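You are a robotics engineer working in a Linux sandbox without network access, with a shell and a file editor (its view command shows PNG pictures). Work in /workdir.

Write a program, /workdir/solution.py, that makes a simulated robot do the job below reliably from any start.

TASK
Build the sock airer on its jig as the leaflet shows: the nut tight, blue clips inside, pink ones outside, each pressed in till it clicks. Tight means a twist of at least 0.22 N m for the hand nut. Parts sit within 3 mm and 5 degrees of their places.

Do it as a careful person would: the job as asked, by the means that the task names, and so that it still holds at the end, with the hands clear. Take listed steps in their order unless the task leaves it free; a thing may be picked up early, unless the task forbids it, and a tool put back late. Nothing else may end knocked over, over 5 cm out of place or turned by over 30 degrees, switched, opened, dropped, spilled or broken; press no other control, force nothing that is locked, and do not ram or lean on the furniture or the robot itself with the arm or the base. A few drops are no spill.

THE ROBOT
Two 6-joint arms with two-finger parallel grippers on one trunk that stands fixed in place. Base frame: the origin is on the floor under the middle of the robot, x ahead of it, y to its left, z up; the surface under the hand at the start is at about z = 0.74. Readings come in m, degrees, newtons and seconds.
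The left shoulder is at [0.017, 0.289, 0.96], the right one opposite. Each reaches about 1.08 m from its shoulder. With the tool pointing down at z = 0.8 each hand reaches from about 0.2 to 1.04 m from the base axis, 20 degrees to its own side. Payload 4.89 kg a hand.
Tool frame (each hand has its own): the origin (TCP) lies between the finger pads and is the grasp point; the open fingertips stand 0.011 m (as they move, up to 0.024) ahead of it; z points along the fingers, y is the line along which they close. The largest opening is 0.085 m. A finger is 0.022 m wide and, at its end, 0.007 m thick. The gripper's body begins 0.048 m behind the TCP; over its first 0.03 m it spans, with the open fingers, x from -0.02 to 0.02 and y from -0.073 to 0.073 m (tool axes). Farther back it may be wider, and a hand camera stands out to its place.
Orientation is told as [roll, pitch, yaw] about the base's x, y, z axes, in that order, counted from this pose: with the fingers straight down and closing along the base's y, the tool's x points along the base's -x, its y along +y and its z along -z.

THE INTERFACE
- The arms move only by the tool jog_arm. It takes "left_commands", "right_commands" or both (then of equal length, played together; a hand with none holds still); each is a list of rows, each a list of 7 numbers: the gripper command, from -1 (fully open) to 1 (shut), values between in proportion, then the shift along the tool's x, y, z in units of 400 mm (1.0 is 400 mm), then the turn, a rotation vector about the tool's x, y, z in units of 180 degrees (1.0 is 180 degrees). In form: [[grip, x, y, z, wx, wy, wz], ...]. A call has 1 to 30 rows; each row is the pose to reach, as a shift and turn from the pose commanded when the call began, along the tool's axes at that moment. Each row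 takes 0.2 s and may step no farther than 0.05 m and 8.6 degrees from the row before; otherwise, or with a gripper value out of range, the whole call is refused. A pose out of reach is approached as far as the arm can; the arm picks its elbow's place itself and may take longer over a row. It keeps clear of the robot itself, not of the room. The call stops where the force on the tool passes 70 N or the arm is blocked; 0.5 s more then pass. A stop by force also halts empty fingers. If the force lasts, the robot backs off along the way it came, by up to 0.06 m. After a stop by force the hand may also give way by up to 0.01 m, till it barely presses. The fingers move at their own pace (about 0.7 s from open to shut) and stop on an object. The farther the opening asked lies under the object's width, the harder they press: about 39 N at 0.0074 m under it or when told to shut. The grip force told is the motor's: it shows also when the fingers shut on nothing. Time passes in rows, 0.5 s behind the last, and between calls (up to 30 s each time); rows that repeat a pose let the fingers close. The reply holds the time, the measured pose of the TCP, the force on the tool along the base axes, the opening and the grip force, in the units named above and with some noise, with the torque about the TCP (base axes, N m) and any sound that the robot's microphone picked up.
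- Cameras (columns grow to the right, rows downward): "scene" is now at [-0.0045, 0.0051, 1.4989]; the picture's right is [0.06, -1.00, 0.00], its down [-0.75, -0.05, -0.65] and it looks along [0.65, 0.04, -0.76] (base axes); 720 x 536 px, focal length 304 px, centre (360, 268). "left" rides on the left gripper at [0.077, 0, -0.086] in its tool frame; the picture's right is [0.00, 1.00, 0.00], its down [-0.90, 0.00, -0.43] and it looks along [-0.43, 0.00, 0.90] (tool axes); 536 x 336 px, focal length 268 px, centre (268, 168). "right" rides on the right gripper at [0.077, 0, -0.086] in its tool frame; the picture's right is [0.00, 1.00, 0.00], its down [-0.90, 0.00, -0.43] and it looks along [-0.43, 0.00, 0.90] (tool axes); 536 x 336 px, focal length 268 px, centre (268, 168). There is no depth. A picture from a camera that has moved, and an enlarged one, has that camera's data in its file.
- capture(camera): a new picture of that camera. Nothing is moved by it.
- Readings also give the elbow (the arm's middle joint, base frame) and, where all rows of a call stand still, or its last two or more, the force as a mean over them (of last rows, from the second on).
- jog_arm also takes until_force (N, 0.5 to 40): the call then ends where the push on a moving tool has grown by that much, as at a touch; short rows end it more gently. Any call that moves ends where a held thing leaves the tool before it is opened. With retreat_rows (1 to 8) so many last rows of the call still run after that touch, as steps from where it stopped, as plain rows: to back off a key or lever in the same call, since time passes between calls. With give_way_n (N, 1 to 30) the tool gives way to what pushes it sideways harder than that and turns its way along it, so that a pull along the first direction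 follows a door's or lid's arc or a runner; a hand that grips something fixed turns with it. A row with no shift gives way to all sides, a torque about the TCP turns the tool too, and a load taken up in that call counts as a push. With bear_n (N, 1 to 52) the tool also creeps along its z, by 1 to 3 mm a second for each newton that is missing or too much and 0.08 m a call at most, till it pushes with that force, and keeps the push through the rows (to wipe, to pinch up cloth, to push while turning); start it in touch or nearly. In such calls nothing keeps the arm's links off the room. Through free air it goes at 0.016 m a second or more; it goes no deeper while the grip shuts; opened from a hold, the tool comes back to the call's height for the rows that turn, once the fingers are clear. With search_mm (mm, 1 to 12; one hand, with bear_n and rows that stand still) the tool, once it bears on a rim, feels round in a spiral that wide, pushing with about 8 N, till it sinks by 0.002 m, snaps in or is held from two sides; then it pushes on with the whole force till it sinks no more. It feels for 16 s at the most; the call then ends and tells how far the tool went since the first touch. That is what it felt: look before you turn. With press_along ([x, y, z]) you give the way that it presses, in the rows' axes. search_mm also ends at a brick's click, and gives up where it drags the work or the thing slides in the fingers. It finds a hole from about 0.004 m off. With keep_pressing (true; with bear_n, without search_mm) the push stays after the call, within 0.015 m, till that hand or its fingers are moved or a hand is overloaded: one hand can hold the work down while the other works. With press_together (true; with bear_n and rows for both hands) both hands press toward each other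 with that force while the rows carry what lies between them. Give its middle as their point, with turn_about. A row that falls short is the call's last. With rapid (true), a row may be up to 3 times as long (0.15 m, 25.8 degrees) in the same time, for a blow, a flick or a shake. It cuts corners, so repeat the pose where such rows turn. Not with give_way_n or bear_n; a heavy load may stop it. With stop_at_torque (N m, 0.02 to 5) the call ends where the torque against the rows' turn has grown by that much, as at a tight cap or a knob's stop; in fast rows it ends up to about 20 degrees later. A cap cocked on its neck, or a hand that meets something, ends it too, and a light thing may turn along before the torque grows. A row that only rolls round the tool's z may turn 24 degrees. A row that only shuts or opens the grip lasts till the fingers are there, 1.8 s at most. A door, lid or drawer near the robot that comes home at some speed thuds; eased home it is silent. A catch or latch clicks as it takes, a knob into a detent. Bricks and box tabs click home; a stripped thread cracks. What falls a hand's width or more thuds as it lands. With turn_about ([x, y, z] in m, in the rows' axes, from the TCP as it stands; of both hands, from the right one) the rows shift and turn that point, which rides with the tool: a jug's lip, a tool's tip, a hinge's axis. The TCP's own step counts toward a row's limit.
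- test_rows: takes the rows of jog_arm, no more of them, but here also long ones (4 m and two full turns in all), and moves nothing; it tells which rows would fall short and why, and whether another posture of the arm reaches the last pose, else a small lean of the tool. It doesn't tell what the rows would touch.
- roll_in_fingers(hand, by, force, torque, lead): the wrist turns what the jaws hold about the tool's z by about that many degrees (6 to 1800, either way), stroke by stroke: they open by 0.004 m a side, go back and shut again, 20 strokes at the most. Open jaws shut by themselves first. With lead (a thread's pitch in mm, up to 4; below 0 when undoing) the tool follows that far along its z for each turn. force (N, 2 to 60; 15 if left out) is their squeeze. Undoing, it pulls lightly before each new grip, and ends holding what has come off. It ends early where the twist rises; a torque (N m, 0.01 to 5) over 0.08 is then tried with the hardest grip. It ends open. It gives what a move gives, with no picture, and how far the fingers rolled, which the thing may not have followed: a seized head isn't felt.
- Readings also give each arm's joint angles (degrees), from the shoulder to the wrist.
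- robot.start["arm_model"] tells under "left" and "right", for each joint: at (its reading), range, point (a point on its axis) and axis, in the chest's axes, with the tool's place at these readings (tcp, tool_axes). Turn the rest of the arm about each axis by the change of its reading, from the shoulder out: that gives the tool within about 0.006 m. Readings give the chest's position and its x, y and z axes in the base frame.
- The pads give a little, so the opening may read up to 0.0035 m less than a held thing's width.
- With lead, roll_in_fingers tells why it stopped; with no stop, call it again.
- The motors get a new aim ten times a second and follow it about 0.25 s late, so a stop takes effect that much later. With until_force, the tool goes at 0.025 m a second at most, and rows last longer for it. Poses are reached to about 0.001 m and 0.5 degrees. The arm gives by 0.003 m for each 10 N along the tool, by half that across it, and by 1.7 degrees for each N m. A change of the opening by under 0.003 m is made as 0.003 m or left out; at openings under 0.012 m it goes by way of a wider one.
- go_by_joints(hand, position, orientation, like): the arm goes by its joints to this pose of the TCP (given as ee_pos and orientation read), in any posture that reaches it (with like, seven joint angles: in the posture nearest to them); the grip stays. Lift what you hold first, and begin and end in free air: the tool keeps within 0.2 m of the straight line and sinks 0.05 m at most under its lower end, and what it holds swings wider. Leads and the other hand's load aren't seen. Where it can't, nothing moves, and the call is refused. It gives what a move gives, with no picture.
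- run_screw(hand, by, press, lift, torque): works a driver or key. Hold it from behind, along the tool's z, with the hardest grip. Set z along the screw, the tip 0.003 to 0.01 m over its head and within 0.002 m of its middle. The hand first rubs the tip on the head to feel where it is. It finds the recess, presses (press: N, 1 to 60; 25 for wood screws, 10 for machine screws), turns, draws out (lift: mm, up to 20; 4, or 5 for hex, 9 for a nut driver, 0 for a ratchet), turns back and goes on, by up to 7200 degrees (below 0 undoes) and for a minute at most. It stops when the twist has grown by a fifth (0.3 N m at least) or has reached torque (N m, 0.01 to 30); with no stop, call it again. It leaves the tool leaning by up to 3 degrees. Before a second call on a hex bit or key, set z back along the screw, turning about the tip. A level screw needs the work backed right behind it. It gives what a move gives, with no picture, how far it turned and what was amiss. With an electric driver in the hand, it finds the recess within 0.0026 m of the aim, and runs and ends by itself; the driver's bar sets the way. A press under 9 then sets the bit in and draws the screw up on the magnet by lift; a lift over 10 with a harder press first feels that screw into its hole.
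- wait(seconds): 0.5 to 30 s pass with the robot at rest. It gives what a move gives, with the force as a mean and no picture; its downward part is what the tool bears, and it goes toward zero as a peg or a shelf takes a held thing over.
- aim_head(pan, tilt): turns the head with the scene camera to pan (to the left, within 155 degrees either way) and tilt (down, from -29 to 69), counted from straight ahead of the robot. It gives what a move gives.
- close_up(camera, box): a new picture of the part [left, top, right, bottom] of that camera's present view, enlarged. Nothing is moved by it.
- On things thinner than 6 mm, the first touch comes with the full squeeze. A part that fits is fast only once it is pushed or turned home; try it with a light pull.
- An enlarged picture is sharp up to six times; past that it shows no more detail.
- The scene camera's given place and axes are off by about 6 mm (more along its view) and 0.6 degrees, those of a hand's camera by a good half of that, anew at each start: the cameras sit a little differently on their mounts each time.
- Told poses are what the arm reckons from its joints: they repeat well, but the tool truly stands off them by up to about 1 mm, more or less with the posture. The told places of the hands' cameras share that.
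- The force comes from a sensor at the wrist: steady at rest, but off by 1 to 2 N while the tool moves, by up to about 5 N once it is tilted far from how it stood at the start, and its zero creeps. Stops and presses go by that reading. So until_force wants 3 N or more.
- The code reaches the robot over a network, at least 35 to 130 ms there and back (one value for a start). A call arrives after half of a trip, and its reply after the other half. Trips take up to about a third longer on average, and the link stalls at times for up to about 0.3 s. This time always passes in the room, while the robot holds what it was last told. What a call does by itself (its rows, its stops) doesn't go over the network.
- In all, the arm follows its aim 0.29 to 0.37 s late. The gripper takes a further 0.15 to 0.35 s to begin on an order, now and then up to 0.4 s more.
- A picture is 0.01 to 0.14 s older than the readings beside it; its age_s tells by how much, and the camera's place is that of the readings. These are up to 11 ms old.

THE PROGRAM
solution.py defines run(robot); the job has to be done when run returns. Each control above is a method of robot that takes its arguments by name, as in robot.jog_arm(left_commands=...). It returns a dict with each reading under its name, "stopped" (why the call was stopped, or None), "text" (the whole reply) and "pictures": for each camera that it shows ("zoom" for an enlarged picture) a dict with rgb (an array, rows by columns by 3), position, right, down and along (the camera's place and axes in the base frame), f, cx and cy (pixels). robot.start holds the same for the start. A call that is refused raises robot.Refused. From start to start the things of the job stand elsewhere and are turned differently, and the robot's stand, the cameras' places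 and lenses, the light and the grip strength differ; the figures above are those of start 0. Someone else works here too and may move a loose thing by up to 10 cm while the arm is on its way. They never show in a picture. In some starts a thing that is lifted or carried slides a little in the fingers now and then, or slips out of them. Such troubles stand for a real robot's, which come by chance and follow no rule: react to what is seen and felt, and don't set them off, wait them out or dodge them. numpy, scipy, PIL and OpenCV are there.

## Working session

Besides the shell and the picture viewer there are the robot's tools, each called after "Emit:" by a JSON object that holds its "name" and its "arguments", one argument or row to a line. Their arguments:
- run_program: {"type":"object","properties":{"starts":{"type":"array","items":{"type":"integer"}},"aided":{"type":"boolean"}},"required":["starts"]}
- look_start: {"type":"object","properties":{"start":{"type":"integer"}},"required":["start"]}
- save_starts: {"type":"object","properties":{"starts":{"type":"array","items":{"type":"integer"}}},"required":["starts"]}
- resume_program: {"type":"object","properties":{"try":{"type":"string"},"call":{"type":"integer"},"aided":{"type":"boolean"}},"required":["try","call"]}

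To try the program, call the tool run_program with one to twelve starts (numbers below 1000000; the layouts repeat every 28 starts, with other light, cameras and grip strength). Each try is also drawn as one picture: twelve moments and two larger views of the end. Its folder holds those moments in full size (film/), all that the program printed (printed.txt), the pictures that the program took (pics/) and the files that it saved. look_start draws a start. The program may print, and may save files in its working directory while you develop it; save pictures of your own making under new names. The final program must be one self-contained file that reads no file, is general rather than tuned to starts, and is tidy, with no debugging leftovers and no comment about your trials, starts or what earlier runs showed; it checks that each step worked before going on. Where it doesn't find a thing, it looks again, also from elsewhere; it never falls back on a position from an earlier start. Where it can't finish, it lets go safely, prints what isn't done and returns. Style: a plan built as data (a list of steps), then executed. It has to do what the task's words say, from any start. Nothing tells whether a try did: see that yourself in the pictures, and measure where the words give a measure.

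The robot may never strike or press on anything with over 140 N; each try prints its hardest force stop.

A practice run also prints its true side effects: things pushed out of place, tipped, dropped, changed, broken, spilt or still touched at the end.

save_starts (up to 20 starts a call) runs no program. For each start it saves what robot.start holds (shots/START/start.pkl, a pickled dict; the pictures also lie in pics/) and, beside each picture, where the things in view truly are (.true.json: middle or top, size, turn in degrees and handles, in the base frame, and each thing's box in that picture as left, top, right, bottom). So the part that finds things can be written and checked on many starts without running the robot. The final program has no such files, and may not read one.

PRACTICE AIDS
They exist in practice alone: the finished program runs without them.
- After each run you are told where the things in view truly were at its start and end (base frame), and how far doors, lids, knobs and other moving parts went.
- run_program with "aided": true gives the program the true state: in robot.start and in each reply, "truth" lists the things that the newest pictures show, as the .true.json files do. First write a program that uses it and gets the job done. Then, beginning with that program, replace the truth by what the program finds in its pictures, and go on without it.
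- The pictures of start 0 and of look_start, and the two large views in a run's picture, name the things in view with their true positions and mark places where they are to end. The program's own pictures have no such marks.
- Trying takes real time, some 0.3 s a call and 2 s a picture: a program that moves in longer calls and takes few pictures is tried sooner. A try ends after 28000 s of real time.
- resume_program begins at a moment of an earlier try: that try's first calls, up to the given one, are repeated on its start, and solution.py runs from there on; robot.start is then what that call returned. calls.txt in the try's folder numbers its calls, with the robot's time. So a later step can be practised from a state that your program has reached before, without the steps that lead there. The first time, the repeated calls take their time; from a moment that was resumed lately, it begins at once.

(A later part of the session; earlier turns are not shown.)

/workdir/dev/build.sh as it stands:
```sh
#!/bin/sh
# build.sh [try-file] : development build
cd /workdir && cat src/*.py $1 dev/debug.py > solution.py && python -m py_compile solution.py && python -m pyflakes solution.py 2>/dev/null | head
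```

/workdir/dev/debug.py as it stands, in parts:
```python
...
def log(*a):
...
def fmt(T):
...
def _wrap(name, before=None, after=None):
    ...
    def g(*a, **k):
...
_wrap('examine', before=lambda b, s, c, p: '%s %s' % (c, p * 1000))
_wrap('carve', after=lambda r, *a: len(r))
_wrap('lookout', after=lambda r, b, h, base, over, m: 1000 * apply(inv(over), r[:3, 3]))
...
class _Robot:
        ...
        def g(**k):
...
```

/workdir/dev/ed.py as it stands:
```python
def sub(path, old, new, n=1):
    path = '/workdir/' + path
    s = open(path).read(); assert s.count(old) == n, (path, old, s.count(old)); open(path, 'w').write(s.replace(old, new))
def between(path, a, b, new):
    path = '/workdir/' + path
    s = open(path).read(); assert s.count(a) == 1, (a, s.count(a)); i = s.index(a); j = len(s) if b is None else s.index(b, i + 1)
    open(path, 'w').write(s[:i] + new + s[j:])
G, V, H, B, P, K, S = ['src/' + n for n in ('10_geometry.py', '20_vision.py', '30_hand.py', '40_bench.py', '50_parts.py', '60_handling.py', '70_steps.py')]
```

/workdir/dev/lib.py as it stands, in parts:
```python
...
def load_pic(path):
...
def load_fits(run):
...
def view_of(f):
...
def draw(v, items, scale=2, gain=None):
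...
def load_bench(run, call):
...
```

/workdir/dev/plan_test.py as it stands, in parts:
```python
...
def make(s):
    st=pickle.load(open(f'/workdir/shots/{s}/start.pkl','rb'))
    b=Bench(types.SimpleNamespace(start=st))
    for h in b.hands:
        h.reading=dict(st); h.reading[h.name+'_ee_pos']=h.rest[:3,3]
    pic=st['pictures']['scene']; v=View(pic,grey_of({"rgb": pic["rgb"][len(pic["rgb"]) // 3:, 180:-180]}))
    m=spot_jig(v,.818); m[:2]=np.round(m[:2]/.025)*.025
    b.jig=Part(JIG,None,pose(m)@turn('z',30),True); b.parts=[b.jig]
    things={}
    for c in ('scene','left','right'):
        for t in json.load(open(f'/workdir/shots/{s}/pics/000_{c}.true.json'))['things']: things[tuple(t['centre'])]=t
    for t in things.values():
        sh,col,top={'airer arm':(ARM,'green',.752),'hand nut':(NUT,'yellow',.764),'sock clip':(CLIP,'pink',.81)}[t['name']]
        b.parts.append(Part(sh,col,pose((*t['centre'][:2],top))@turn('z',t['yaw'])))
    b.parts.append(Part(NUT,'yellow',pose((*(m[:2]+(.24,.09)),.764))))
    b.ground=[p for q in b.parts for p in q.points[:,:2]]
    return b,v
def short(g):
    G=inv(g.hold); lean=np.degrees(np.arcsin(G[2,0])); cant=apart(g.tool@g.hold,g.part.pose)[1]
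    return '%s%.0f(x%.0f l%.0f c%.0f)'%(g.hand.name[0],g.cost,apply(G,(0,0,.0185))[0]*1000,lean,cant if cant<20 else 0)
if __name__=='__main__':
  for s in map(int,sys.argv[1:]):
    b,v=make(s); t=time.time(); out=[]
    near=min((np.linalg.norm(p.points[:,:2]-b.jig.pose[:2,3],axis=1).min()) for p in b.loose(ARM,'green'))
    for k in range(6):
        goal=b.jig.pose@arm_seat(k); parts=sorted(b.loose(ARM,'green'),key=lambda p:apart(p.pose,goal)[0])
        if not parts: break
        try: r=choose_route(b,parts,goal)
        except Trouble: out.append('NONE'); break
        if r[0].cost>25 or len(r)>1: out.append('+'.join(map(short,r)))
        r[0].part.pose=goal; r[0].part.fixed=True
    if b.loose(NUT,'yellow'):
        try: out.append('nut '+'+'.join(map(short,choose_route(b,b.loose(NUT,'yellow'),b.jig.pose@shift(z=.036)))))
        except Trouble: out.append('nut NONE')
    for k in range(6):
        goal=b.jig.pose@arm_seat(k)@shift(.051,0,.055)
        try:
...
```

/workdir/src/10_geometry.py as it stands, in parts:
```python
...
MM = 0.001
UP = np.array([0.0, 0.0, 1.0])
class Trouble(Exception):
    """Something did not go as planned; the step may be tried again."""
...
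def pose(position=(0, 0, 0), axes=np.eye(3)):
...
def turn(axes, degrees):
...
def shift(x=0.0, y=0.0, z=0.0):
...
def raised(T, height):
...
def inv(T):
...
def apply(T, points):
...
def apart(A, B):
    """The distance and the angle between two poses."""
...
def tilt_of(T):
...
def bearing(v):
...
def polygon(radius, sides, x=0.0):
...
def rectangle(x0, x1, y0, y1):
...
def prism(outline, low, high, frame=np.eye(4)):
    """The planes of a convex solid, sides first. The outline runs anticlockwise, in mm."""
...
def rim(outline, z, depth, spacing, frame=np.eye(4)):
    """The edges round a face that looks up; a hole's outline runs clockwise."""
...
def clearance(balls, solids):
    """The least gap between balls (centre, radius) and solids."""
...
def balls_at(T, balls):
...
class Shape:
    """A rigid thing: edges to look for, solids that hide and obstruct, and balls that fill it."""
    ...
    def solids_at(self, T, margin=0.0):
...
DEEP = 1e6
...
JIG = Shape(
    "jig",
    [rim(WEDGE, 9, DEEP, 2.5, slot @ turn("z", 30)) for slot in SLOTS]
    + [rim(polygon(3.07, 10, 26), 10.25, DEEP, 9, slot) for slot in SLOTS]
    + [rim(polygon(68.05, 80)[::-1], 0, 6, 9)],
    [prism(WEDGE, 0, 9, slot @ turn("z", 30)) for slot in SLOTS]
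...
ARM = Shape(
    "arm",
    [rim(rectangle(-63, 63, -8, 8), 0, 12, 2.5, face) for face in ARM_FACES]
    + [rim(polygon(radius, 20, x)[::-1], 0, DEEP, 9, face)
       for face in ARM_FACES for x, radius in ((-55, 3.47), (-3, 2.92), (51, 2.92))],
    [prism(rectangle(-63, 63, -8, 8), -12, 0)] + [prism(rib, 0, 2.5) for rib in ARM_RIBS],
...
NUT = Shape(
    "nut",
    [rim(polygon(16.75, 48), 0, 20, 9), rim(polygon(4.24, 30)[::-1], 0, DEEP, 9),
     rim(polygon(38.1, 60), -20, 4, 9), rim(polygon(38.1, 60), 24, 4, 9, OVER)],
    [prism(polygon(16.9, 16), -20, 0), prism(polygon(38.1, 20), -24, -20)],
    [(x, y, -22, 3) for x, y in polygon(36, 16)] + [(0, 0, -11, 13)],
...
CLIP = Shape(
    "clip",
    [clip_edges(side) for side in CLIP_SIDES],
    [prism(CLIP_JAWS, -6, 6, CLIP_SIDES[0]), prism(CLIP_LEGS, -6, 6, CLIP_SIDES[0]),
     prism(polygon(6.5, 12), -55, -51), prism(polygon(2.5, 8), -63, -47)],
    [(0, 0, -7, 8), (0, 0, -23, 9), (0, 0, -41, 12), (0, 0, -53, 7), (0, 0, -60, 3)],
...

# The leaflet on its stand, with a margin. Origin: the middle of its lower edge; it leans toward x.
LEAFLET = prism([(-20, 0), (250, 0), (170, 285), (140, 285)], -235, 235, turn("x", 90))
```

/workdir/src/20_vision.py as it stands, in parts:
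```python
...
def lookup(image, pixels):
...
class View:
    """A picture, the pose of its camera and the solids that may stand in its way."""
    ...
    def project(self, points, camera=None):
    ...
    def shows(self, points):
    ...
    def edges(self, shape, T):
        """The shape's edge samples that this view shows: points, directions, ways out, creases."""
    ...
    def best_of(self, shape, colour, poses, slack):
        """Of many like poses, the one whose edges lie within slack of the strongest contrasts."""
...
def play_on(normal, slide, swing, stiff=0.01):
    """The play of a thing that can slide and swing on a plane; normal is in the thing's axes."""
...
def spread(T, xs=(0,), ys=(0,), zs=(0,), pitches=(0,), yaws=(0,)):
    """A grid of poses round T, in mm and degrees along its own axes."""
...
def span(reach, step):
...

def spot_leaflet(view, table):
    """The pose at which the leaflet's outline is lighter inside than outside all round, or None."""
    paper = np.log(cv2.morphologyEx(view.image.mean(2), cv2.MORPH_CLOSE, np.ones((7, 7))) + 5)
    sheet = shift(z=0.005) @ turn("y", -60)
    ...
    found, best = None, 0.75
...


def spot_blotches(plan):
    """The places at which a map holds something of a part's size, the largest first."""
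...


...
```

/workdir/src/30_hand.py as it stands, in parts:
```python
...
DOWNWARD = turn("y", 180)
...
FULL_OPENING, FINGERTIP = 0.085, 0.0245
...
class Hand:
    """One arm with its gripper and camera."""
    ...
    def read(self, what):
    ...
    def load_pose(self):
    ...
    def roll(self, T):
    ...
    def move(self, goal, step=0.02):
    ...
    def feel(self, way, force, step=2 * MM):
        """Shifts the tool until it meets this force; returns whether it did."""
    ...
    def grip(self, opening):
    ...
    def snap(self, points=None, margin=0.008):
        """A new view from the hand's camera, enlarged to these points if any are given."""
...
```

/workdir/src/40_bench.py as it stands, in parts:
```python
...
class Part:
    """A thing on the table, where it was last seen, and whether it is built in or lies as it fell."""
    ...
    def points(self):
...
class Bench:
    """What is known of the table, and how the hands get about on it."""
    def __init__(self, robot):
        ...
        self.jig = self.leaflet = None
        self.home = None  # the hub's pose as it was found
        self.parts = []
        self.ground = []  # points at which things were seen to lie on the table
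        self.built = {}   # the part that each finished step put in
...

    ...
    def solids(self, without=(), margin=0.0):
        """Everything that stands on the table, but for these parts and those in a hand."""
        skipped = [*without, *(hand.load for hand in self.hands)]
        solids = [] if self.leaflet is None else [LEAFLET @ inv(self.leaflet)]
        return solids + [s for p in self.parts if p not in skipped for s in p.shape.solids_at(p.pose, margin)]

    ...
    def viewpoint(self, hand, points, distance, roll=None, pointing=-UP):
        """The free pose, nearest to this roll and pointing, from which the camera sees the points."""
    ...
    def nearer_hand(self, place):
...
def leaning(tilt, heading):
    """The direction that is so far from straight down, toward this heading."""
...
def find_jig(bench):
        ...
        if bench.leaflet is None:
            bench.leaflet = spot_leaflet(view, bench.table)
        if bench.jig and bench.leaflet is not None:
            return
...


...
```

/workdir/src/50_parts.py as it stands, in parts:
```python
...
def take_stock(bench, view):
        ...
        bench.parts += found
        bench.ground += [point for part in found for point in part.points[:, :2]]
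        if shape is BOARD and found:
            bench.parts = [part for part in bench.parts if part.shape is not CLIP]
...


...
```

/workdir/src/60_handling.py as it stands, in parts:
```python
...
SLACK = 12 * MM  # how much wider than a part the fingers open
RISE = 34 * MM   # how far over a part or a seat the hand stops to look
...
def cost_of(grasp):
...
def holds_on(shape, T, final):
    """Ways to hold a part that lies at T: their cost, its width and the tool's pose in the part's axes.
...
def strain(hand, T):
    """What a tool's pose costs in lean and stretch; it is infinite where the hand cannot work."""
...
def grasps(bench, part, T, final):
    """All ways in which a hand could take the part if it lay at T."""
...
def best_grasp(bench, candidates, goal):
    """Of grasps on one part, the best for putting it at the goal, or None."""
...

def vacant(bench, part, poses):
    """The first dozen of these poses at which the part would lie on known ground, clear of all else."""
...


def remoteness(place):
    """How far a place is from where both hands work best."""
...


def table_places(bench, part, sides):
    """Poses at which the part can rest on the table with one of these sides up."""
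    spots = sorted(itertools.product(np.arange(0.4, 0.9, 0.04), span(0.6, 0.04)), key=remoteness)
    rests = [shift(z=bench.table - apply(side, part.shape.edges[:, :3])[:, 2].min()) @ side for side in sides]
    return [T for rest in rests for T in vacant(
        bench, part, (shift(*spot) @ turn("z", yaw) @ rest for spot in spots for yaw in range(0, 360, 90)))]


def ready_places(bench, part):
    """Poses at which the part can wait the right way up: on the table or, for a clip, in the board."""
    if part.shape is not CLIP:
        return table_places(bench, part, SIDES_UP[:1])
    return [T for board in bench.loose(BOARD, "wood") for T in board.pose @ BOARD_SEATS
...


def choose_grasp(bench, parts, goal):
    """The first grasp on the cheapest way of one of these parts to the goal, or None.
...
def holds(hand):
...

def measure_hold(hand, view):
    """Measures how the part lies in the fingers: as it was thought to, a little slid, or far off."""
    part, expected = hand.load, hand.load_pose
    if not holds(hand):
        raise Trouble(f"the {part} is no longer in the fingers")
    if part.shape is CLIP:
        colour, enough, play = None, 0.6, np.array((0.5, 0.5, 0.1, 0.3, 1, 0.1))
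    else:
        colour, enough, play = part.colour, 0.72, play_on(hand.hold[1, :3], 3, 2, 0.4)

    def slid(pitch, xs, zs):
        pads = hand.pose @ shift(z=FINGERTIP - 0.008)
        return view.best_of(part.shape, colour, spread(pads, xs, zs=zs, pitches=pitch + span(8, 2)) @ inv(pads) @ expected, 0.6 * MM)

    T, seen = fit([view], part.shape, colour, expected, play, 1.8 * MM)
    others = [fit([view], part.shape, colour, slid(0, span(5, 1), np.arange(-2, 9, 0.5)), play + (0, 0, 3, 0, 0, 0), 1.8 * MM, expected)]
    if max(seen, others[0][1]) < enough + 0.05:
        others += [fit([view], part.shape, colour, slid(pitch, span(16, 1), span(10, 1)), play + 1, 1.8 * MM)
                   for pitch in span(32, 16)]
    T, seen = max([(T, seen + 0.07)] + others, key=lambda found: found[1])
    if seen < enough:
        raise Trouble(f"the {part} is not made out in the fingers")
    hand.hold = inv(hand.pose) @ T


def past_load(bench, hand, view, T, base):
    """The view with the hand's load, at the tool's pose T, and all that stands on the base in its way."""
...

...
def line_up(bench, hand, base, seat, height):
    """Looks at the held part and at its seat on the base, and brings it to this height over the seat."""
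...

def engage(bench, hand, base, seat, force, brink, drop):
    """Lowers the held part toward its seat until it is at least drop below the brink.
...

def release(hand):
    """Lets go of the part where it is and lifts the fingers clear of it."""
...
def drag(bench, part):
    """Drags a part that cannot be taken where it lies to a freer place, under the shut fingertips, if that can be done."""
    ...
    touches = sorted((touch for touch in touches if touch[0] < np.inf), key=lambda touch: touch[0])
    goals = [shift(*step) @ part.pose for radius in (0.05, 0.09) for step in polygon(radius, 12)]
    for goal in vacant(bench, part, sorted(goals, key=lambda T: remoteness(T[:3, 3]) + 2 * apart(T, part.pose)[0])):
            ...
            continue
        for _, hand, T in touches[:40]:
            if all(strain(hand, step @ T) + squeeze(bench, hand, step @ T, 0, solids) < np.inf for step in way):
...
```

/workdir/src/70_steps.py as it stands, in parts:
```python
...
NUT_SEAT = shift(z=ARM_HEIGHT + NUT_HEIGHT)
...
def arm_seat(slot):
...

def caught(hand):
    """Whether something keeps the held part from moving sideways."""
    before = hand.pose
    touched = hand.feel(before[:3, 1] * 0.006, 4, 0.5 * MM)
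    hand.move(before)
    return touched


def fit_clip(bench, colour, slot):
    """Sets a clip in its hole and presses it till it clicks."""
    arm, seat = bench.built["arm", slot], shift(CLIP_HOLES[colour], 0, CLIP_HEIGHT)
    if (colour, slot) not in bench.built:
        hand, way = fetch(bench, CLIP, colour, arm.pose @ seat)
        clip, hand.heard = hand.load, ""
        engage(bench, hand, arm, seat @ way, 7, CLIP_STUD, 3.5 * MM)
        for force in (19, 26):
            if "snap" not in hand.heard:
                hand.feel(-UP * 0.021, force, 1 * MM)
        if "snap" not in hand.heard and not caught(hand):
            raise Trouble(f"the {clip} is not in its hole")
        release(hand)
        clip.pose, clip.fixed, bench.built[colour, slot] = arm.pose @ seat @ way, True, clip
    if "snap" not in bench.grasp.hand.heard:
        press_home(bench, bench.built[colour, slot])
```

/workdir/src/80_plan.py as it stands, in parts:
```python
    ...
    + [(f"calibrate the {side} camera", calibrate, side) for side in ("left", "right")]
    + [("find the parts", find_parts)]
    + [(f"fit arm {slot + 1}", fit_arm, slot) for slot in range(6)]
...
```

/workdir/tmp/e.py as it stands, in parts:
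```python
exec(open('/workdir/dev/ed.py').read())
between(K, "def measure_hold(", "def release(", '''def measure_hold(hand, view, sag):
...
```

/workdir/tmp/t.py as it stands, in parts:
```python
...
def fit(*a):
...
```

```bash
cd /workdir && python - <<'EOF'
exec(open('/workdir/dev/ed.py').read())
between(K, 'def measure_hold(', 'def past_load(', '''def measure_hold(hand, view):
    """Measures how the part lies in the fingers: as it was thought to, a little slid, or far off."""
    shape, expected, pads = hand.load.shape, hand.load_pose, hand.pose @ shift(z=FINGERTIP - 0.008)
    if not holds(hand):
        raise Trouble(f"the {hand.load} is no longer in the fingers")
    colour, enough = (None, 0.6) if shape is CLIP else (hand.load.colour, 0.72)
    stiff = loose = play_on(hand.hold[1, :3], 3, 2, 0.4)
    if shape is CLIP and abs(hand.hold[1, 1]) > 0.9:  # seen nearly end on, it hardly shows its depth
        stiff, loose = (0.5, 0.5, 0.05, 0.3, 0.1, 0.1), (0.5, 0.5, 3, 0.3, 1, 0.1)

    def slid(pitch, xs, zs):
        return view.best_of(shape, colour, spread(pads, xs, zs=zs, pitches=pitch + span(8, 2)) @ inv(pads) @ expected, 0.6 * MM)

    T, seen = fit([view], shape, colour, expected, stiff, 1.8 * MM)
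    others = [fit([view], shape, colour, slid(0, span(5, 1), np.arange(-2, 9, 0.5)), loose, 1.8 * MM, expected)]
    if max(seen, others[0][1]) < enough + 0.05:
        others += [fit([view], shape, colour, slid(pitch, span(16, 1), span(10, 1)), np.add(loose, 1), 1.8 * MM)
                   for pitch in span(32, 16)]
    other = max(others, key=lambda found: found[1])
    T, seen = other if other[1] > seen + 0.07 else (T, seen)
    if seen < enough:
        raise Trouble(f"the {hand.load} is not made out in the fingers")
    hand.hold = inv(hand.pose) @ T


''')
between(S, 'def caught(', 'def fit_clip(', '')
between(K, 'def engage(', 'def release(', '''def caught(hand):
    """Whether something keeps the held part from moving sideways."""
    before = hand.pose
    touched = hand.feel(before[:3, 1] * 0.006, 4, 0.5 * MM)
    hand.move(before)
    return touched


def engage(bench, hand, base, seat, force, brink, drop):
    """Lowers the held part toward its seat until it is at least drop below the brink.

    A part that stops on the brink is lifted and aimed anew. A clip may hang lower in the fingers than it seems to:
    a nudge tells whether it is in its hole after all, and if it is not, the touch tells how low it hangs.
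    """
    is_clip = hand.load.shape is CLIP
    for aside in ((0, 0), (0, 0), (1.2, 0), (-1.2, 0), (0, 0.8), (0, -0.8), (2.4, 0), (-2.4, 0)):
        line_up(bench, hand, base, seat @ shift(*np.multiply(aside, MM)), brink + 4 * MM)
        if not hand.feel(-UP * (brink + 0.016), force, 0.8 * MM) or not holds(hand):
            raise Trouble(f"the {hand.load} does not meet its seat")
        high = hand.load_pose[2, 3] - (base.pose @ seat)[2, 3]
        if high < brink - drop or is_clip and caught(hand):
            return
        hand.move(raised(hand.pose, RISE - high), 0.008)
        if is_clip:
            hand.hold = hand.hold @ shift(z=brink - high)
    raise Trouble(f"the {hand.load} stops {high / MM:.0f} mm over its seat")


''')
EOF
dev/build.sh; python tmp/t.py | grep clip | awk '{print $1,$2,$4,$5,$0}' | sed 's/ t[0-9] .*clip [0-9. ]*\[/ [/' | cut -c1-90
```

```text
t2 140 0.73 0.72 [0.4 0.3 0.0 | 0.04 -0.01 -0.00] key [0.4 0.3 0. ] 0.2s
t2 145 0.79 0.81 [0.2 0.2 0.0 | -0.36 0.04 0.00] key [ 0.2 -0.1  0. ] 0.2s
t2 150 0.79 0.94 [0.7 0.2 -1.0 | -0.42 -0.17 0.01] key [ 0.9 -0.2 -1. ] 0.2s
t2 155 0.85 0.86 [0.3 0.2 -0.0 | -0.44 0.02 0.00] key [ 0.3 -0.3 -0. ] 0.2s
t2 160 0.93 0.97 [0.1 0.2 -0.0 | -0.58 -0.05 0.01] key [ 0.2 -0.4 -0. ] 0.2s
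t2 165 0.70 0.78 [0.1 0.3 0.2 | -0.67 1.19 0.00] key [-1.2 -0.5  0.2] 0.2s
t2 170 0.81 0.93 [-0.3 0.5 -5.9 | -0.89 -0.27 -0.03] key [ 0.  -0.5 -5.9] 0.2s
t2 178 0.88 0.82 [0.6 0.2 0.0 | 0.01 0.01 -0.00] key [0.6 0.2 0. ] 0.2s
t2 183 0.89 0.83 [0.5 0.3 0.0 | -0.01 0.03 -0.00] key [0.5 0.3 0. ] 0.2s
t2 188 0.94 0.94 [0.4 0.3 0.0 | -0.59 0.03 0.01] key [ 0.4 -0.4  0. ] 0.2s
t2 193 0.87 0.84 [0.6 0.3 0.0 | -0.24 0.02 -0.00] key [0.6 0.  0. ] 0.2s
t2 198 0.79 0.77 [1.0 0.3 0.0 | -0.53 0.00 0.01] key [ 1.  -0.3  0. ] 0.2s
t8 153 0.74 0.73 [0.1 0.2 0.0 | -0.05 0.08 0.00] key [-0.   0.2  0. ] 0.2s
t8 158 0.79 0.78 [0.5 0.2 -0.0 | -0.18 -0.04 -0.00] key [ 0.5  0.  -0. ] 0.2s
t8 165 0.51 0.76 [0.8 -0.2 -3.3 | 0.33 0.28 0.00] key [ 0.5  0.1 -3.3] 0.2s
t8 170 0.96 0.95 [0.3 0.2 -0.0 | -0.08 0.04 0.00] key [ 0.2  0.1 -0. ] 0.1s
t8 175 0.81 0.91 [0.8 0.2 -0.2 | -0.19 0.72 0.00] key [ 0.   0.  -0.2] 0.2s
t8 182 0.82 0.81 [0.6 -0.1 0.0 | 0.01 0.04 0.00] key [ 0.5 -0.1  0. ] 0.2s
t8 187 0.77 0.91 [1.2 0.2 -1.1 | -0.07 0.34 0.00] key [ 0.8  0.1 -1.1] 0.2s
t8 192 0.84 0.91 [1.0 0.1 0.4 | -0.35 0.27 0.00] key [ 0.7 -0.3  0.4] 0.2s
t8 197 0.58 0.89 [0.7 0.2 -5.9 | -0.08 0.19 0.00] key [ 0.5  0.1 -5.9] 0.2s
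t8 202 0.95 0.95 [0.7 0.2 -0.0 | -0.22 -0.04 0.01] key [ 0.7 -0.  -0. ] 0.2s
t8 207 0.82 0.82 [0.6 0.1 -0.0 | -0.31 -0.00 0.01] key [ 0.6 -0.3  0. ] 0.2s
t8 212 0.91 0.91 [-0.5 -0.2 -0.0 | 0.33 -0.03 0.00] key [-0.4  0.2 -0. ] 0.1s
```

```bash
cd /workdir && python - <<'EOF'
s=open('dev/plan_test.py').read()
s=s[:s.index("def short(g)")]+'''def short(g):
    return '%s%.0f(l%.0f%s)'%(g.hand.name[0],g.cost,180-tilt_of(g.tool),'' if g.final else ' staged') if g else 'NONE'
if __name__=='__main__':
  for s in map(int,sys.argv[1:]):
    b,v=make(s); t=time.time(); out=[]
    for k in range(6):
        goal=b.jig.pose@arm_seat(k); parts=sorted(b.loose(ARM,'green'),key=lambda p:apart(p.pose,goal)[0])
        if not parts: break
        r=choose_grasp(b,parts,goal)
        if cost_of(r)>30: out.append(short(r))
        if not r: out.append(str([fmt(p.pose) for p in parts])); break
        r.part.pose=goal; r.part.fixed=True
    out.append('nut '+short(choose_grasp(b,b.loose(NUT,'yellow')[:1],b.jig.pose@shift(z=.036))))
    for k in range(6):
        goal=b.jig.pose@arm_seat(k)@shift(.051,0,.055)
        r=choose_grasp(b,sorted(b.loose(CLIP,'pink'),key=lambda p:-apart(p.pose,goal)[0])[:2],goal)
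        if cost_of(r)>30: out.append('pink%d '%k+short(r))
    print(s,b.jig.pose[:2,3],' '.join(out),'%.0fs'%(time.time()-t),flush=True)
'''
s=s.replace("    b.parts.append(Part(NUT","    if not b.loose(NUT,'yellow'): b.parts.append(Part(NUT")
open('dev/plan_test.py','w').write(s)
EOF
(OMP_NUM_THREADS=1 python dev/plan_test.py $(seq 0 13) > tmp/p1.txt 2>&1 & OMP_NUM_THREADS=1 python dev/plan_test.py $(seq 14 27) > tmp/p2.txt 2>&1; wait); cat tmp/p1.txt tmp/p2.txt
```

```text
0 [ 0.75 -0.05] nut l82(l24 staged) 5s
1 [0.725 0.05 ] l75(l6 staged) nut l66(l12 staged) 12s
2 [0.775 0.05 ] nut l79(l24 staged) pink0 r55(l24) pink1 r32(l18) pink5 r31(l18) 6s
3 [0.675 0.05 ] nut l14(l0) 3s
4 [ 0.625 -0.1  ] nut r15(l0) 3s
5 [0.775 0.   ] NONE ['[829.0 167.0 752.0 | 0.00 0.00 -4.00]'] nut l85(l30 staged) 7s
6 [ 0.625 -0.1  ] nut r15(l0) 3s
7 [ 0.825 -0.05 ] l30(l18) l32(l18) l70(l0 staged) nut NONE pink0 r52(l24) 12s
8 [ 0.6 -0.1] nut r12(l0) 4s
9 [0.75 0.  ] NONE ['[959.0 -37.0 752.0 | 0.00 0.00 -32.00]'] nut l75(l18 staged) 6s
10 [ 0.625 -0.1  ] nut r15(l0) 3s
11 [ 0.7  -0.05] NONE ['[777.0 110.0 752.0 | 0.00 0.00 -14.00]'] nut l69(l12 staged) 8s
12 [0.75 0.  ] nut l75(l18 staged) 5s
13 [0.675 0.05 ] nut l14(l0) 3s
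14 [ 0.725 -0.025] nut l73(l18 staged) 5s
15 [0.675 0.   ] l96(l30 staged) nut l59(l6 staged) 14s
16 [0.65 0.1 ] l77(l12 staged) nut l8(l0) 14s
17 [ 0.675 -0.1  ] nut r68(l12 staged) 9s
18 [0.8 0. ] l55(l0 staged) nut l94(l36 staged) pink0 l32(l18) 15s
19 [0.625 0.   ] l77(l12 staged) nut l10(l0) 14s
20 [0.675 0.1  ] nut l12(l0) 3s
21 [0.725 0.05 ] l76(l6 staged) nut l66(l12 staged) 9s
22 [ 0.625 -0.05 ] l85(l18 staged) nut l13(l0) 9s
23 [ 0.625 -0.05 ] nut l13(l0) 2s
24 [0.65 0.05] nut l11(l0) 2s
25 [0.625 0.   ] l47(l0 staged) nut l10(l0) 8s
26 [ 0.7  -0.05] l60(l6) nut l69(l12 staged) 14s
27 [ 0.675 -0.1  ] l112(l42 staged) nut r68(l12 staged) 14s
```

```bash
cd /workdir && cat > tmp/t2.py <<'EOF'
exec(open('/workdir/dev/lib.py').read())
import time
class Go(Exception): pass
def go(self,hand,T): raise Go(hand.name,fmt(T@DOWNWARD))
Bench.go=go; Hand.grip=lambda s,o:None
for run,call in (('022_start7',91),('022_start5',112),('022_start9',101),('022_start11',154)):
    b=load_bench(run,call); b.lost=[]
    for p in b.parts: p.fallen=False
    for k in range(6):
        if ('arm',k) in b.built: continue
        goal=b.jig.pose@arm_seat(k); parts=sorted(b.loose(ARM,'green'),key=lambda p:apart(p.pose,goal)[0])
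        r=choose_grasp(b,parts,goal); t=time.time()
        if not r:
            try: print(run,'drag',fmt(parts[0].pose),drag(b,parts[0]))
            except Go as g:
                import sys; tb=sys.exc_info()[2].tb_next.tb_frame.f_locals
                print(run,'drag',fmt(parts[0].pose),'->',fmt(tb['goal']),g,'%.0fs'%(time.time()-t))
        p=r.part if r else parts[0]; p.pose=goal; p.fixed=True
    n=b.loose(NUT,'yellow'); r=choose_grasp(b,n,b.jig.pose@NUT_SEAT)
    print(run,'jig',fmt(b.jig.pose),'nut',fmt(n[0].pose),r and (r.cost,180-tilt_of(r.tool),fmt(r.goal)), 'leaflet',fmt(b.leaflet))
EOF
python tmp/t2.py
```

```text
022_start7 jig [823.7 -50.6 817.5 | -0.00 0.00 -29.88] nut [1016.4 85.4 763.5 | -0.00 0.00 9.75] (np.float64(83.4863645976538), np.float64(30.000149018255172), '[640.0 80.0 763.5 | 0.00 0.00 -0.00]') leaflet [1050.0 350.0 740.0 | 0.00 0.00 6.00]
022_start5 drag [829.2 167.9 751.5 | 0.00 0.00 -3.53] -> [804.2 211.2 751.5 | 0.00 0.00 -3.53] ('left', '[829.4 170.8 791.5 | 0.00 -0.00 60.00]') 3s
022_start5 jig [775.5 -0.6 817.5 | -0.00 0.00 -30.29] nut [1010.3 -45.3 763.5 | -0.00 -0.00 10.00] (np.float64(84.12601619045702), np.float64(29.999988499207035), '[560.0 80.0 763.5 | 0.00 0.00 30.00]') leaflet [940.0 340.0 740.0 | 0.00 0.00 0.00]
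022_start9 drag [959.7 -37.7 751.7 | -0.00 -0.00 -32.51] False
022_start9 jig [775.0 -0.5 817.7 | 0.00 -0.00 29.89] nut [978.5 133.2 763.7 | 0.00 -0.00 10.00] None leaflet [950.0 400.0 740.0 | 0.00 0.00 6.00]
022_start11 drag [777.6 109.6 751.8 | 0.00 -0.00 -14.13] -> [867.6 109.6 751.8 | 0.00 -0.00 -14.13] ('left', '[723.0 126.4 791.8 | 0.00 -0.00 90.00]') 4s
022_start11 jig [724.5 -49.9 817.8 | 0.00 -0.00 29.74] nut [994.0 -1.1 763.8 | -0.00 0.00 30.00] (np.float64(84.50604212511327), np.float64(29.99998714351392), '[520.0 40.0 763.8 | 0.00 0.00 60.00]') leaflet [820.0 400.0 740.0 | 0.00 0.00 0.00]
```

```bash
cd /workdir && cat > tmp/t3.py <<'EOF'
exec(open('/workdir/dev/lib.py').read())
b=load_bench('022_start9',101); b.lost=[]
for p in b.parts: p.fallen=False
print(cv2.convexHull(np.float32(b.ground))[:,0].round(2).tolist())
arm=min(b.loose(ARM,'green'),key=lambda p:abs(p.pose[0,3]-.96))
print([fmt(p.pose) for p in b.loose(ARM,'green')])
print('now',sorted((round(g.cost),g.hand.name) for g in grasps(b,arm,arm.pose,False))[:5])
for k,p in zip([k for k in range(6) if ('arm',k) not in b.built],[p for p in b.loose(ARM,'green') if p is not arm]): p.pose=b.jig.pose@arm_seat(k); p.fixed=True
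for r in (.03,.06,.09):
    print(r,[round(min([g.cost for g in grasps(b,arm,shift(*s)@arm.pose,False)]+[999])) for s in polygon(r,12)])
arm.pose=b.jig.pose@arm_seat(5)
n=b.loose(NUT,'yellow')[0]
G=grasps(b,n,n.pose,False); print(sorted((round(g.cost),g.hand.name,round(180-tilt_of(g.tool))) for g in G)[:5])
for T in ready_places(b,n)[::4]: print(fmt(T),cost_of(best_grasp(b,G,T)),cost_of(best_grasp(b,grasps(b,n,T,True),b.jig.pose@NUT_SEAT)))
EOF
python tmp/t3.py
```

```text
[[1.0199999809265137, 0.12999999523162842], [1.0199999809265137, 0.14000000059604645], [1.0199999809265137, 0.14000000059604645], [1.0099999904632568, 0.15000000596046448], [0.8700000047683716, 0.44999998807907104], [0.8700000047683716, 0.44999998807907104], [0.8700000047683716, 0.44999998807907104], [0.8600000143051147, 0.44999998807907104], [0.6700000166893005, 0.4099999964237213], [0.6700000166893005, 0.4000000059604645], [0.5099999904632568, 0.18000000715255737], [0.5099999904632568, 0.17000000178813934], [0.5099999904632568, 0.17000000178813934], [0.6700000166893005, -0.3400000035762787], [0.7599999904632568, -0.36000001430511475], [0.800000011920929, -0.3700000047683716], [0.8100000023841858, -0.3700000047683716], [1.0099999904632568, -0.07000000029802322], [1.0099999904632568, -0.07000000029802322], [1.0199999809265137, -0.07000000029802322]]
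['[959.7 -37.7 751.7 | -0.00 -0.00 -32.51]', '[841.1 394.2 751.7 | 0.00 -0.00 -113.37]', '[722.7 373.1 751.7 | 0.00 -0.00 153.58]', '[855.7 189.4 751.7 | 0.00 0.00 147.43]']
now []
0.03 [999, 999, 999, 999, 999, 999, 999, 999, 43, 999, 999, 999]
0.06 [999, 999, 999, 999, 999, 999, 999, 28, 15, 22, 999, 999]
0.09 [999, 81, 32, 999, 999, 999, 999, 30, 11, 17, 49, 999]
[]
[560.0 80.0 763.7 | 0.00 0.00 0.00] inf 2.5143392720060533
[560.0 120.0 763.7 | 0.00 0.00 0.00] inf 2.5750587373793192
[520.0 160.0 763.7 | 0.00 0.00 0.00] inf 2.9846687994589827
```

```bash
cd /workdir && cat > tmp/t3.py <<'EOF'
exec(open('/workdir/dev/lib.py').read())
b=load_bench('022_start9',101)
n=b.loose(NUT,'yellow')[0]
R=[]
for (c,w,G),h in itertools.product(holds_on(NUT,n.pose,False),b.hands):
    T=n.pose@G
    if strain(h,T)<np.inf:
        body=h.body(T,w+SLACK); S=b.solids([n])
        g=[(clearance(body[k:k+1],[s]),k,j) for k in range(len(body)) for j,s in enumerate(S[:12])]
        g=min(g); R.append((round(g[0]*1000,1),g[1],g[2],h.name,round(180-tilt_of(T)),round(bearing(T[:3,2])),round(h.roll(T)),body[g[1]].round(3).tolist()))
for r in sorted(R)[::-1][:6]: print(r)
print(len(R),len(body))
EOF
python tmp/t3.py; ls runs/022_start9/pics | grep scene | head -3
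```

```text
(np.float64(3.0), 11, 0, 'left', 24, 40, -128, [0.965, 0.156, 0.758, 0.006])
(np.float64(-3.9), 14, 0, 'left', 30, 10, -160, [0.973, 0.163, 0.767, 0.008])
(np.float64(-4.0), 14, 0, 'left', 24, 10, -160, [0.974, 0.163, 0.766, 0.008])
(np.float64(-4.1), 14, 0, 'left', 18, 10, -160, [0.975, 0.163, 0.765, 0.008])
(np.float64(-4.1), 2, 0, 'left', 18, 10, 20, [0.975, 0.163, 0.765, 0.008])
(np.float64(-4.6), 23, 8, 'left', 30, 40, -128, [0.904, 0.071, 0.839, 0.026])
58 34
000_scene.json
000_scene.png
005_scene.json
```

```bash
cd /workdir && cat > tmp/t3.py <<'EOF'
exec(open('/workdir/dev/lib.py').read())
ims=[]
for run,call in (('022_start9',101),('022_start7',91),('022_start11',154),('022_start5',112)):
    b=load_bench(run,call); F=load_fits(run)
    SH=Shape('s',[rim(rectangle(0,305,-215,215),0,DEEP,6,shift(z=.005)@turn('y',-60))],[])
    c=apply(b.leaflet,[(0,-.215,0),(0.06,-.215,.1),(0.1,-.26,0)])
    f=max((f for f in F.values() if f['picture']['f']<300),key=lambda f:view_of(f).shows(c).sum()+(f['shape']=='nut')*.5)
    ims.append(draw(view_of(f),[(SH,b.leaflet,(0,0,255))],1.2))
cv2.imwrite('tmp/a.png',np.vstack([np.hstack(ims[:2]),np.hstack(ims[2:])]))
EOF
python tmp/t3.py
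```

```text
(no output)
```

View /workdir/tmp/a.png

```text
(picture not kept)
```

```bash
cd /workdir && python - <<'EOF'
exec(open('/workdir/dev/ed.py').read())
between(G, '# The leaflet on its stand', None, '''# The leaflet, a tent of card, with a margin. Origin: the middle of its lower edge; it leans toward x.
LEAFLET = Shape("leaflet", [rim(rectangle(0, 305, -215, 215), 0, 0, 25, shift(z=0.005) @ turn("y", -60))],
                [prism([(-12, 0), (250, 0), (165, 280), (145, 280)], -225, 225, turn("x", 90))])


''')
between(V, 'def spot_leaflet(', 'def spot_blotches(', '''def spot_leaflet(view, places, yaws, slack):
    """Of these places and turns, the pose at which the leaflet's outline is lighter inside than outside, or None."""
    paper = np.log(cv2.morphologyEx(view.image.mean(2), cv2.MORPH_CLOSE, np.ones((7, 7))) + 5)
    found, best = None, 0.6
    for yaw in yaws:
        outline, out = (apply(turn("z", yaw), LEAFLET.edges[:, k:k + 3]) for k in (0, 9))
        inner, outer = (lookup(paper, view.project(places[:, None] + outline + out * side)) for side in (-slack, slack))
        score = ((inner - outer) / 0.15).clip(-1, 1).mean(1)
        if score.max() > best:
            found, best = pose(places[score.argmax()]) @ turn("z", yaw), score.max()
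    return found


''')
sub(B, '[LEAFLET @ inv(self.leaflet)]', 'LEAFLET.solids_at(self.leaflet, self.doubt)')
sub(B, '''        self.home = None ''', '''        self.doubt = 0.025  # how far the leaflet may stand from where it was seen
        self.home = None ''')
sub(B, '''            bench.leaflet = spot_leaflet(view, bench.table)
''', '''            places = np.array(list(itertools.product(np.arange(0.5, 1.3, 0.01), span(0.8, 0.01), [bench.table])))
            bench.leaflet = spot_leaflet(view, places, span(45, 3), 0.011)
''')
s=open(B).read().rstrip('\n')+'''


def measure_leaflet(bench):
    """Measures more closely where the leaflet stands, so that the hands can work beside it."""
    if bench.leaflet is not None:
        hand, yaw = bench.nearer_hand(bench.leaflet[:3, 3]), bearing(bench.leaflet[:3, 0])
        bench.go(hand, bench.viewpoint(hand, apply(bench.leaflet, LEAFLET.points), 0.5, 0, leaning(45, yaw)))
        hand.grip(FULL_OPENING)
        T = spot_leaflet(hand.snap(), spread(bench.leaflet, span(60, 2), span(60, 2))[:, :3, 3], yaw + span(8, 1), 0.004)
        if T is not None:
            bench.leaflet, bench.doubt = T, 0.0


'''
open(B,'w').write(s)
sub('src/80_plan.py', '[("find the parts", find_parts)]', '[("measure the leaflet", measure_leaflet), ("find the parts", find_parts)]')

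between(K, 'def vacant(', 'def remoteness(', '''def on_ground(bench, T, beyond=0.0):
    """Whether a pose is among the places where things were seen to lie, or no farther beyond them than this."""
    return cv2.pointPolygonTest(bench.ground, T[:2, 3], True) > -beyond


''')
between(K, 'def table_places(', 'def ready_places(', '''def table_places(bench, part, sides):
    """For each of these sides up, a dozen poses at which the part can rest on the table, clear of all else."""
    solids = bench.solids([part]) + JIG.solids_at(bench.jig.pose, 0.045)
    spots = sorted(itertools.product(np.arange(0.4, 0.9, 0.04), span(0.6, 0.04)), key=remoteness)
    for side in sides:
        rest = shift(z=bench.table - apply(side, part.shape.edges[:, :3])[:, 2].min()) @ side
        poses = (shift(*spot) @ turn("z", yaw) @ rest for spot in spots for yaw in range(0, 360, 90))
        yield from itertools.islice((T for T in poses if on_ground(bench, T)
                                     and clearance(balls_at(T, part.shape.balls), solids) > 0.02), 12)


''')
between(K, '    goals = [shift(*step)', '        for _, hand, T in touches', '''    goals = [shift(*step) @ part.pose for radius in (0.06, 0.1) for step in polygon(radius, 12)]
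    for goal in sorted(goals, key=lambda T: remoteness(T[:3, 3]) + 2 * apart(T, part.pose)[0]):
        way = [pose((goal - part.pose)[:3, 3] * k) for k in np.linspace(0, 1, 12)]
        free = clearance(np.vstack([balls_at(step, balls) for step in way[1:]]), solids) >= min(3 * MM, clearance(balls, solids))
        if not (free and on_ground(bench, goal, 0.04) and min(map(cost_of, grasps(bench, part, goal, False) + [None])) < 30):
            continue
''')
sub(P, '''        bench.ground += [point for part in found for point in part.points[:, :2]]
''', '''        for part in found:
            bench.ground = cv2.convexHull(np.float32([*bench.ground, *part.points[:, :2]]))[:, 0]
''')
sub(B, '# points at which things were seen to lie on the table', '# the outline of all that was seen to lie on the table')
sub('dev/debug.py', "_wrap('carve',", "_wrap('measure_leaflet', before=lambda b: b.leaflet is not None and fmt(b.leaflet), after=lambda r, b: '%s %s' % (b.leaflet is not None and fmt(b.leaflet), b.doubt))\n_wrap('carve',")
EOF
dev/build.sh; cat > tmp/t3.py <<'EOF'
exec(open('/workdir/dev/lib.py').read())
places = np.array(list(itertools.product(np.arange(0.5, 1.3, 0.01), span(0.8, 0.01), [.74])))
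for d in sorted(glob.glob('runs/02[02]*')):
    p=load_pic(sorted(glob.glob(d+'/pics/*scene.png'))[1]); v=View(p,0)
    T=spot_leaflet(v,places,span(45,3),.011); print(d[5:],T is not None and fmt(T),end='; ')
EOF
python tmp/t3.py; sed -i 's/b.lost=\[\]$/b.lost=[]; b.doubt=0; b.ground=cv2.convexHull(np.float32(b.ground))[:,0]/' tmp/t2.py; python tmp/t2.py | grep drag
```

```text
020_start0 [950.0 350.0 740.0 | 0.00 0.00 9.00]; 020_start1 [910.0 470.0 740.0 | 0.00 0.00 18.00]; 020_start2 [970.0 440.0 740.0 | 0.00 0.00 9.00]; 020_start3 [880.0 430.0 740.0 | 0.00 0.00 15.00]; 020_start4 [830.0 280.0 740.0 | 0.00 0.00 12.00]; 020_start5 [940.0 340.0 740.0 | 0.00 0.00 0.00]; 020_start6 [810.0 260.0 740.0 | 0.00 0.00 9.00]; 020_start7 [1060.0 360.0 740.0 | 0.00 0.00 6.00]; 022_start11 [820.0 400.0 740.0 | 0.00 0.00 0.00]; 022_start12 [970.0 370.0 740.0 | 0.00 0.00 12.00]; 022_start2 [970.0 440.0 740.0 | 0.00 0.00 9.00]; 022_start4 [830.0 280.0 740.0 | 0.00 0.00 12.00]; 022_start5 [940.0 340.0 740.0 | 0.00 0.00 0.00]; 022_start7 [1060.0 360.0 740.0 | 0.00 0.00 6.00]; 022_start8 [800.0 340.0 740.0 | 0.00 0.00 6.00]; 022_start9 [950.0 400.0 740.0 | 0.00 0.00 6.00]; 022_start5 drag [829.2 167.9 751.5 | 0.00 0.00 -3.53] -> [777.2 197.9 751.5 | 0.00 0.00 -3.53] ('left', '[829.4 170.8 791.5 | 0.00 -0.00 60.00]') 5s
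022_start9 drag [959.7 -37.7 751.7 | -0.00 -0.00 -32.51] -> [959.7 -97.7 751.7 | -0.00 -0.00 -32.51] ('right', '[987.1 -62.4 793.4 | 0.00 30.00 -150.00]') 2s
022_start11 drag [777.6 109.6 751.8 | 0.00 -0.00 -14.13] -> [725.6 139.6 751.8 | 0.00 -0.00 -14.13] ('left', '[815.2 103.2 791.8 | 0.00 -0.00 60.00]') 6s
```

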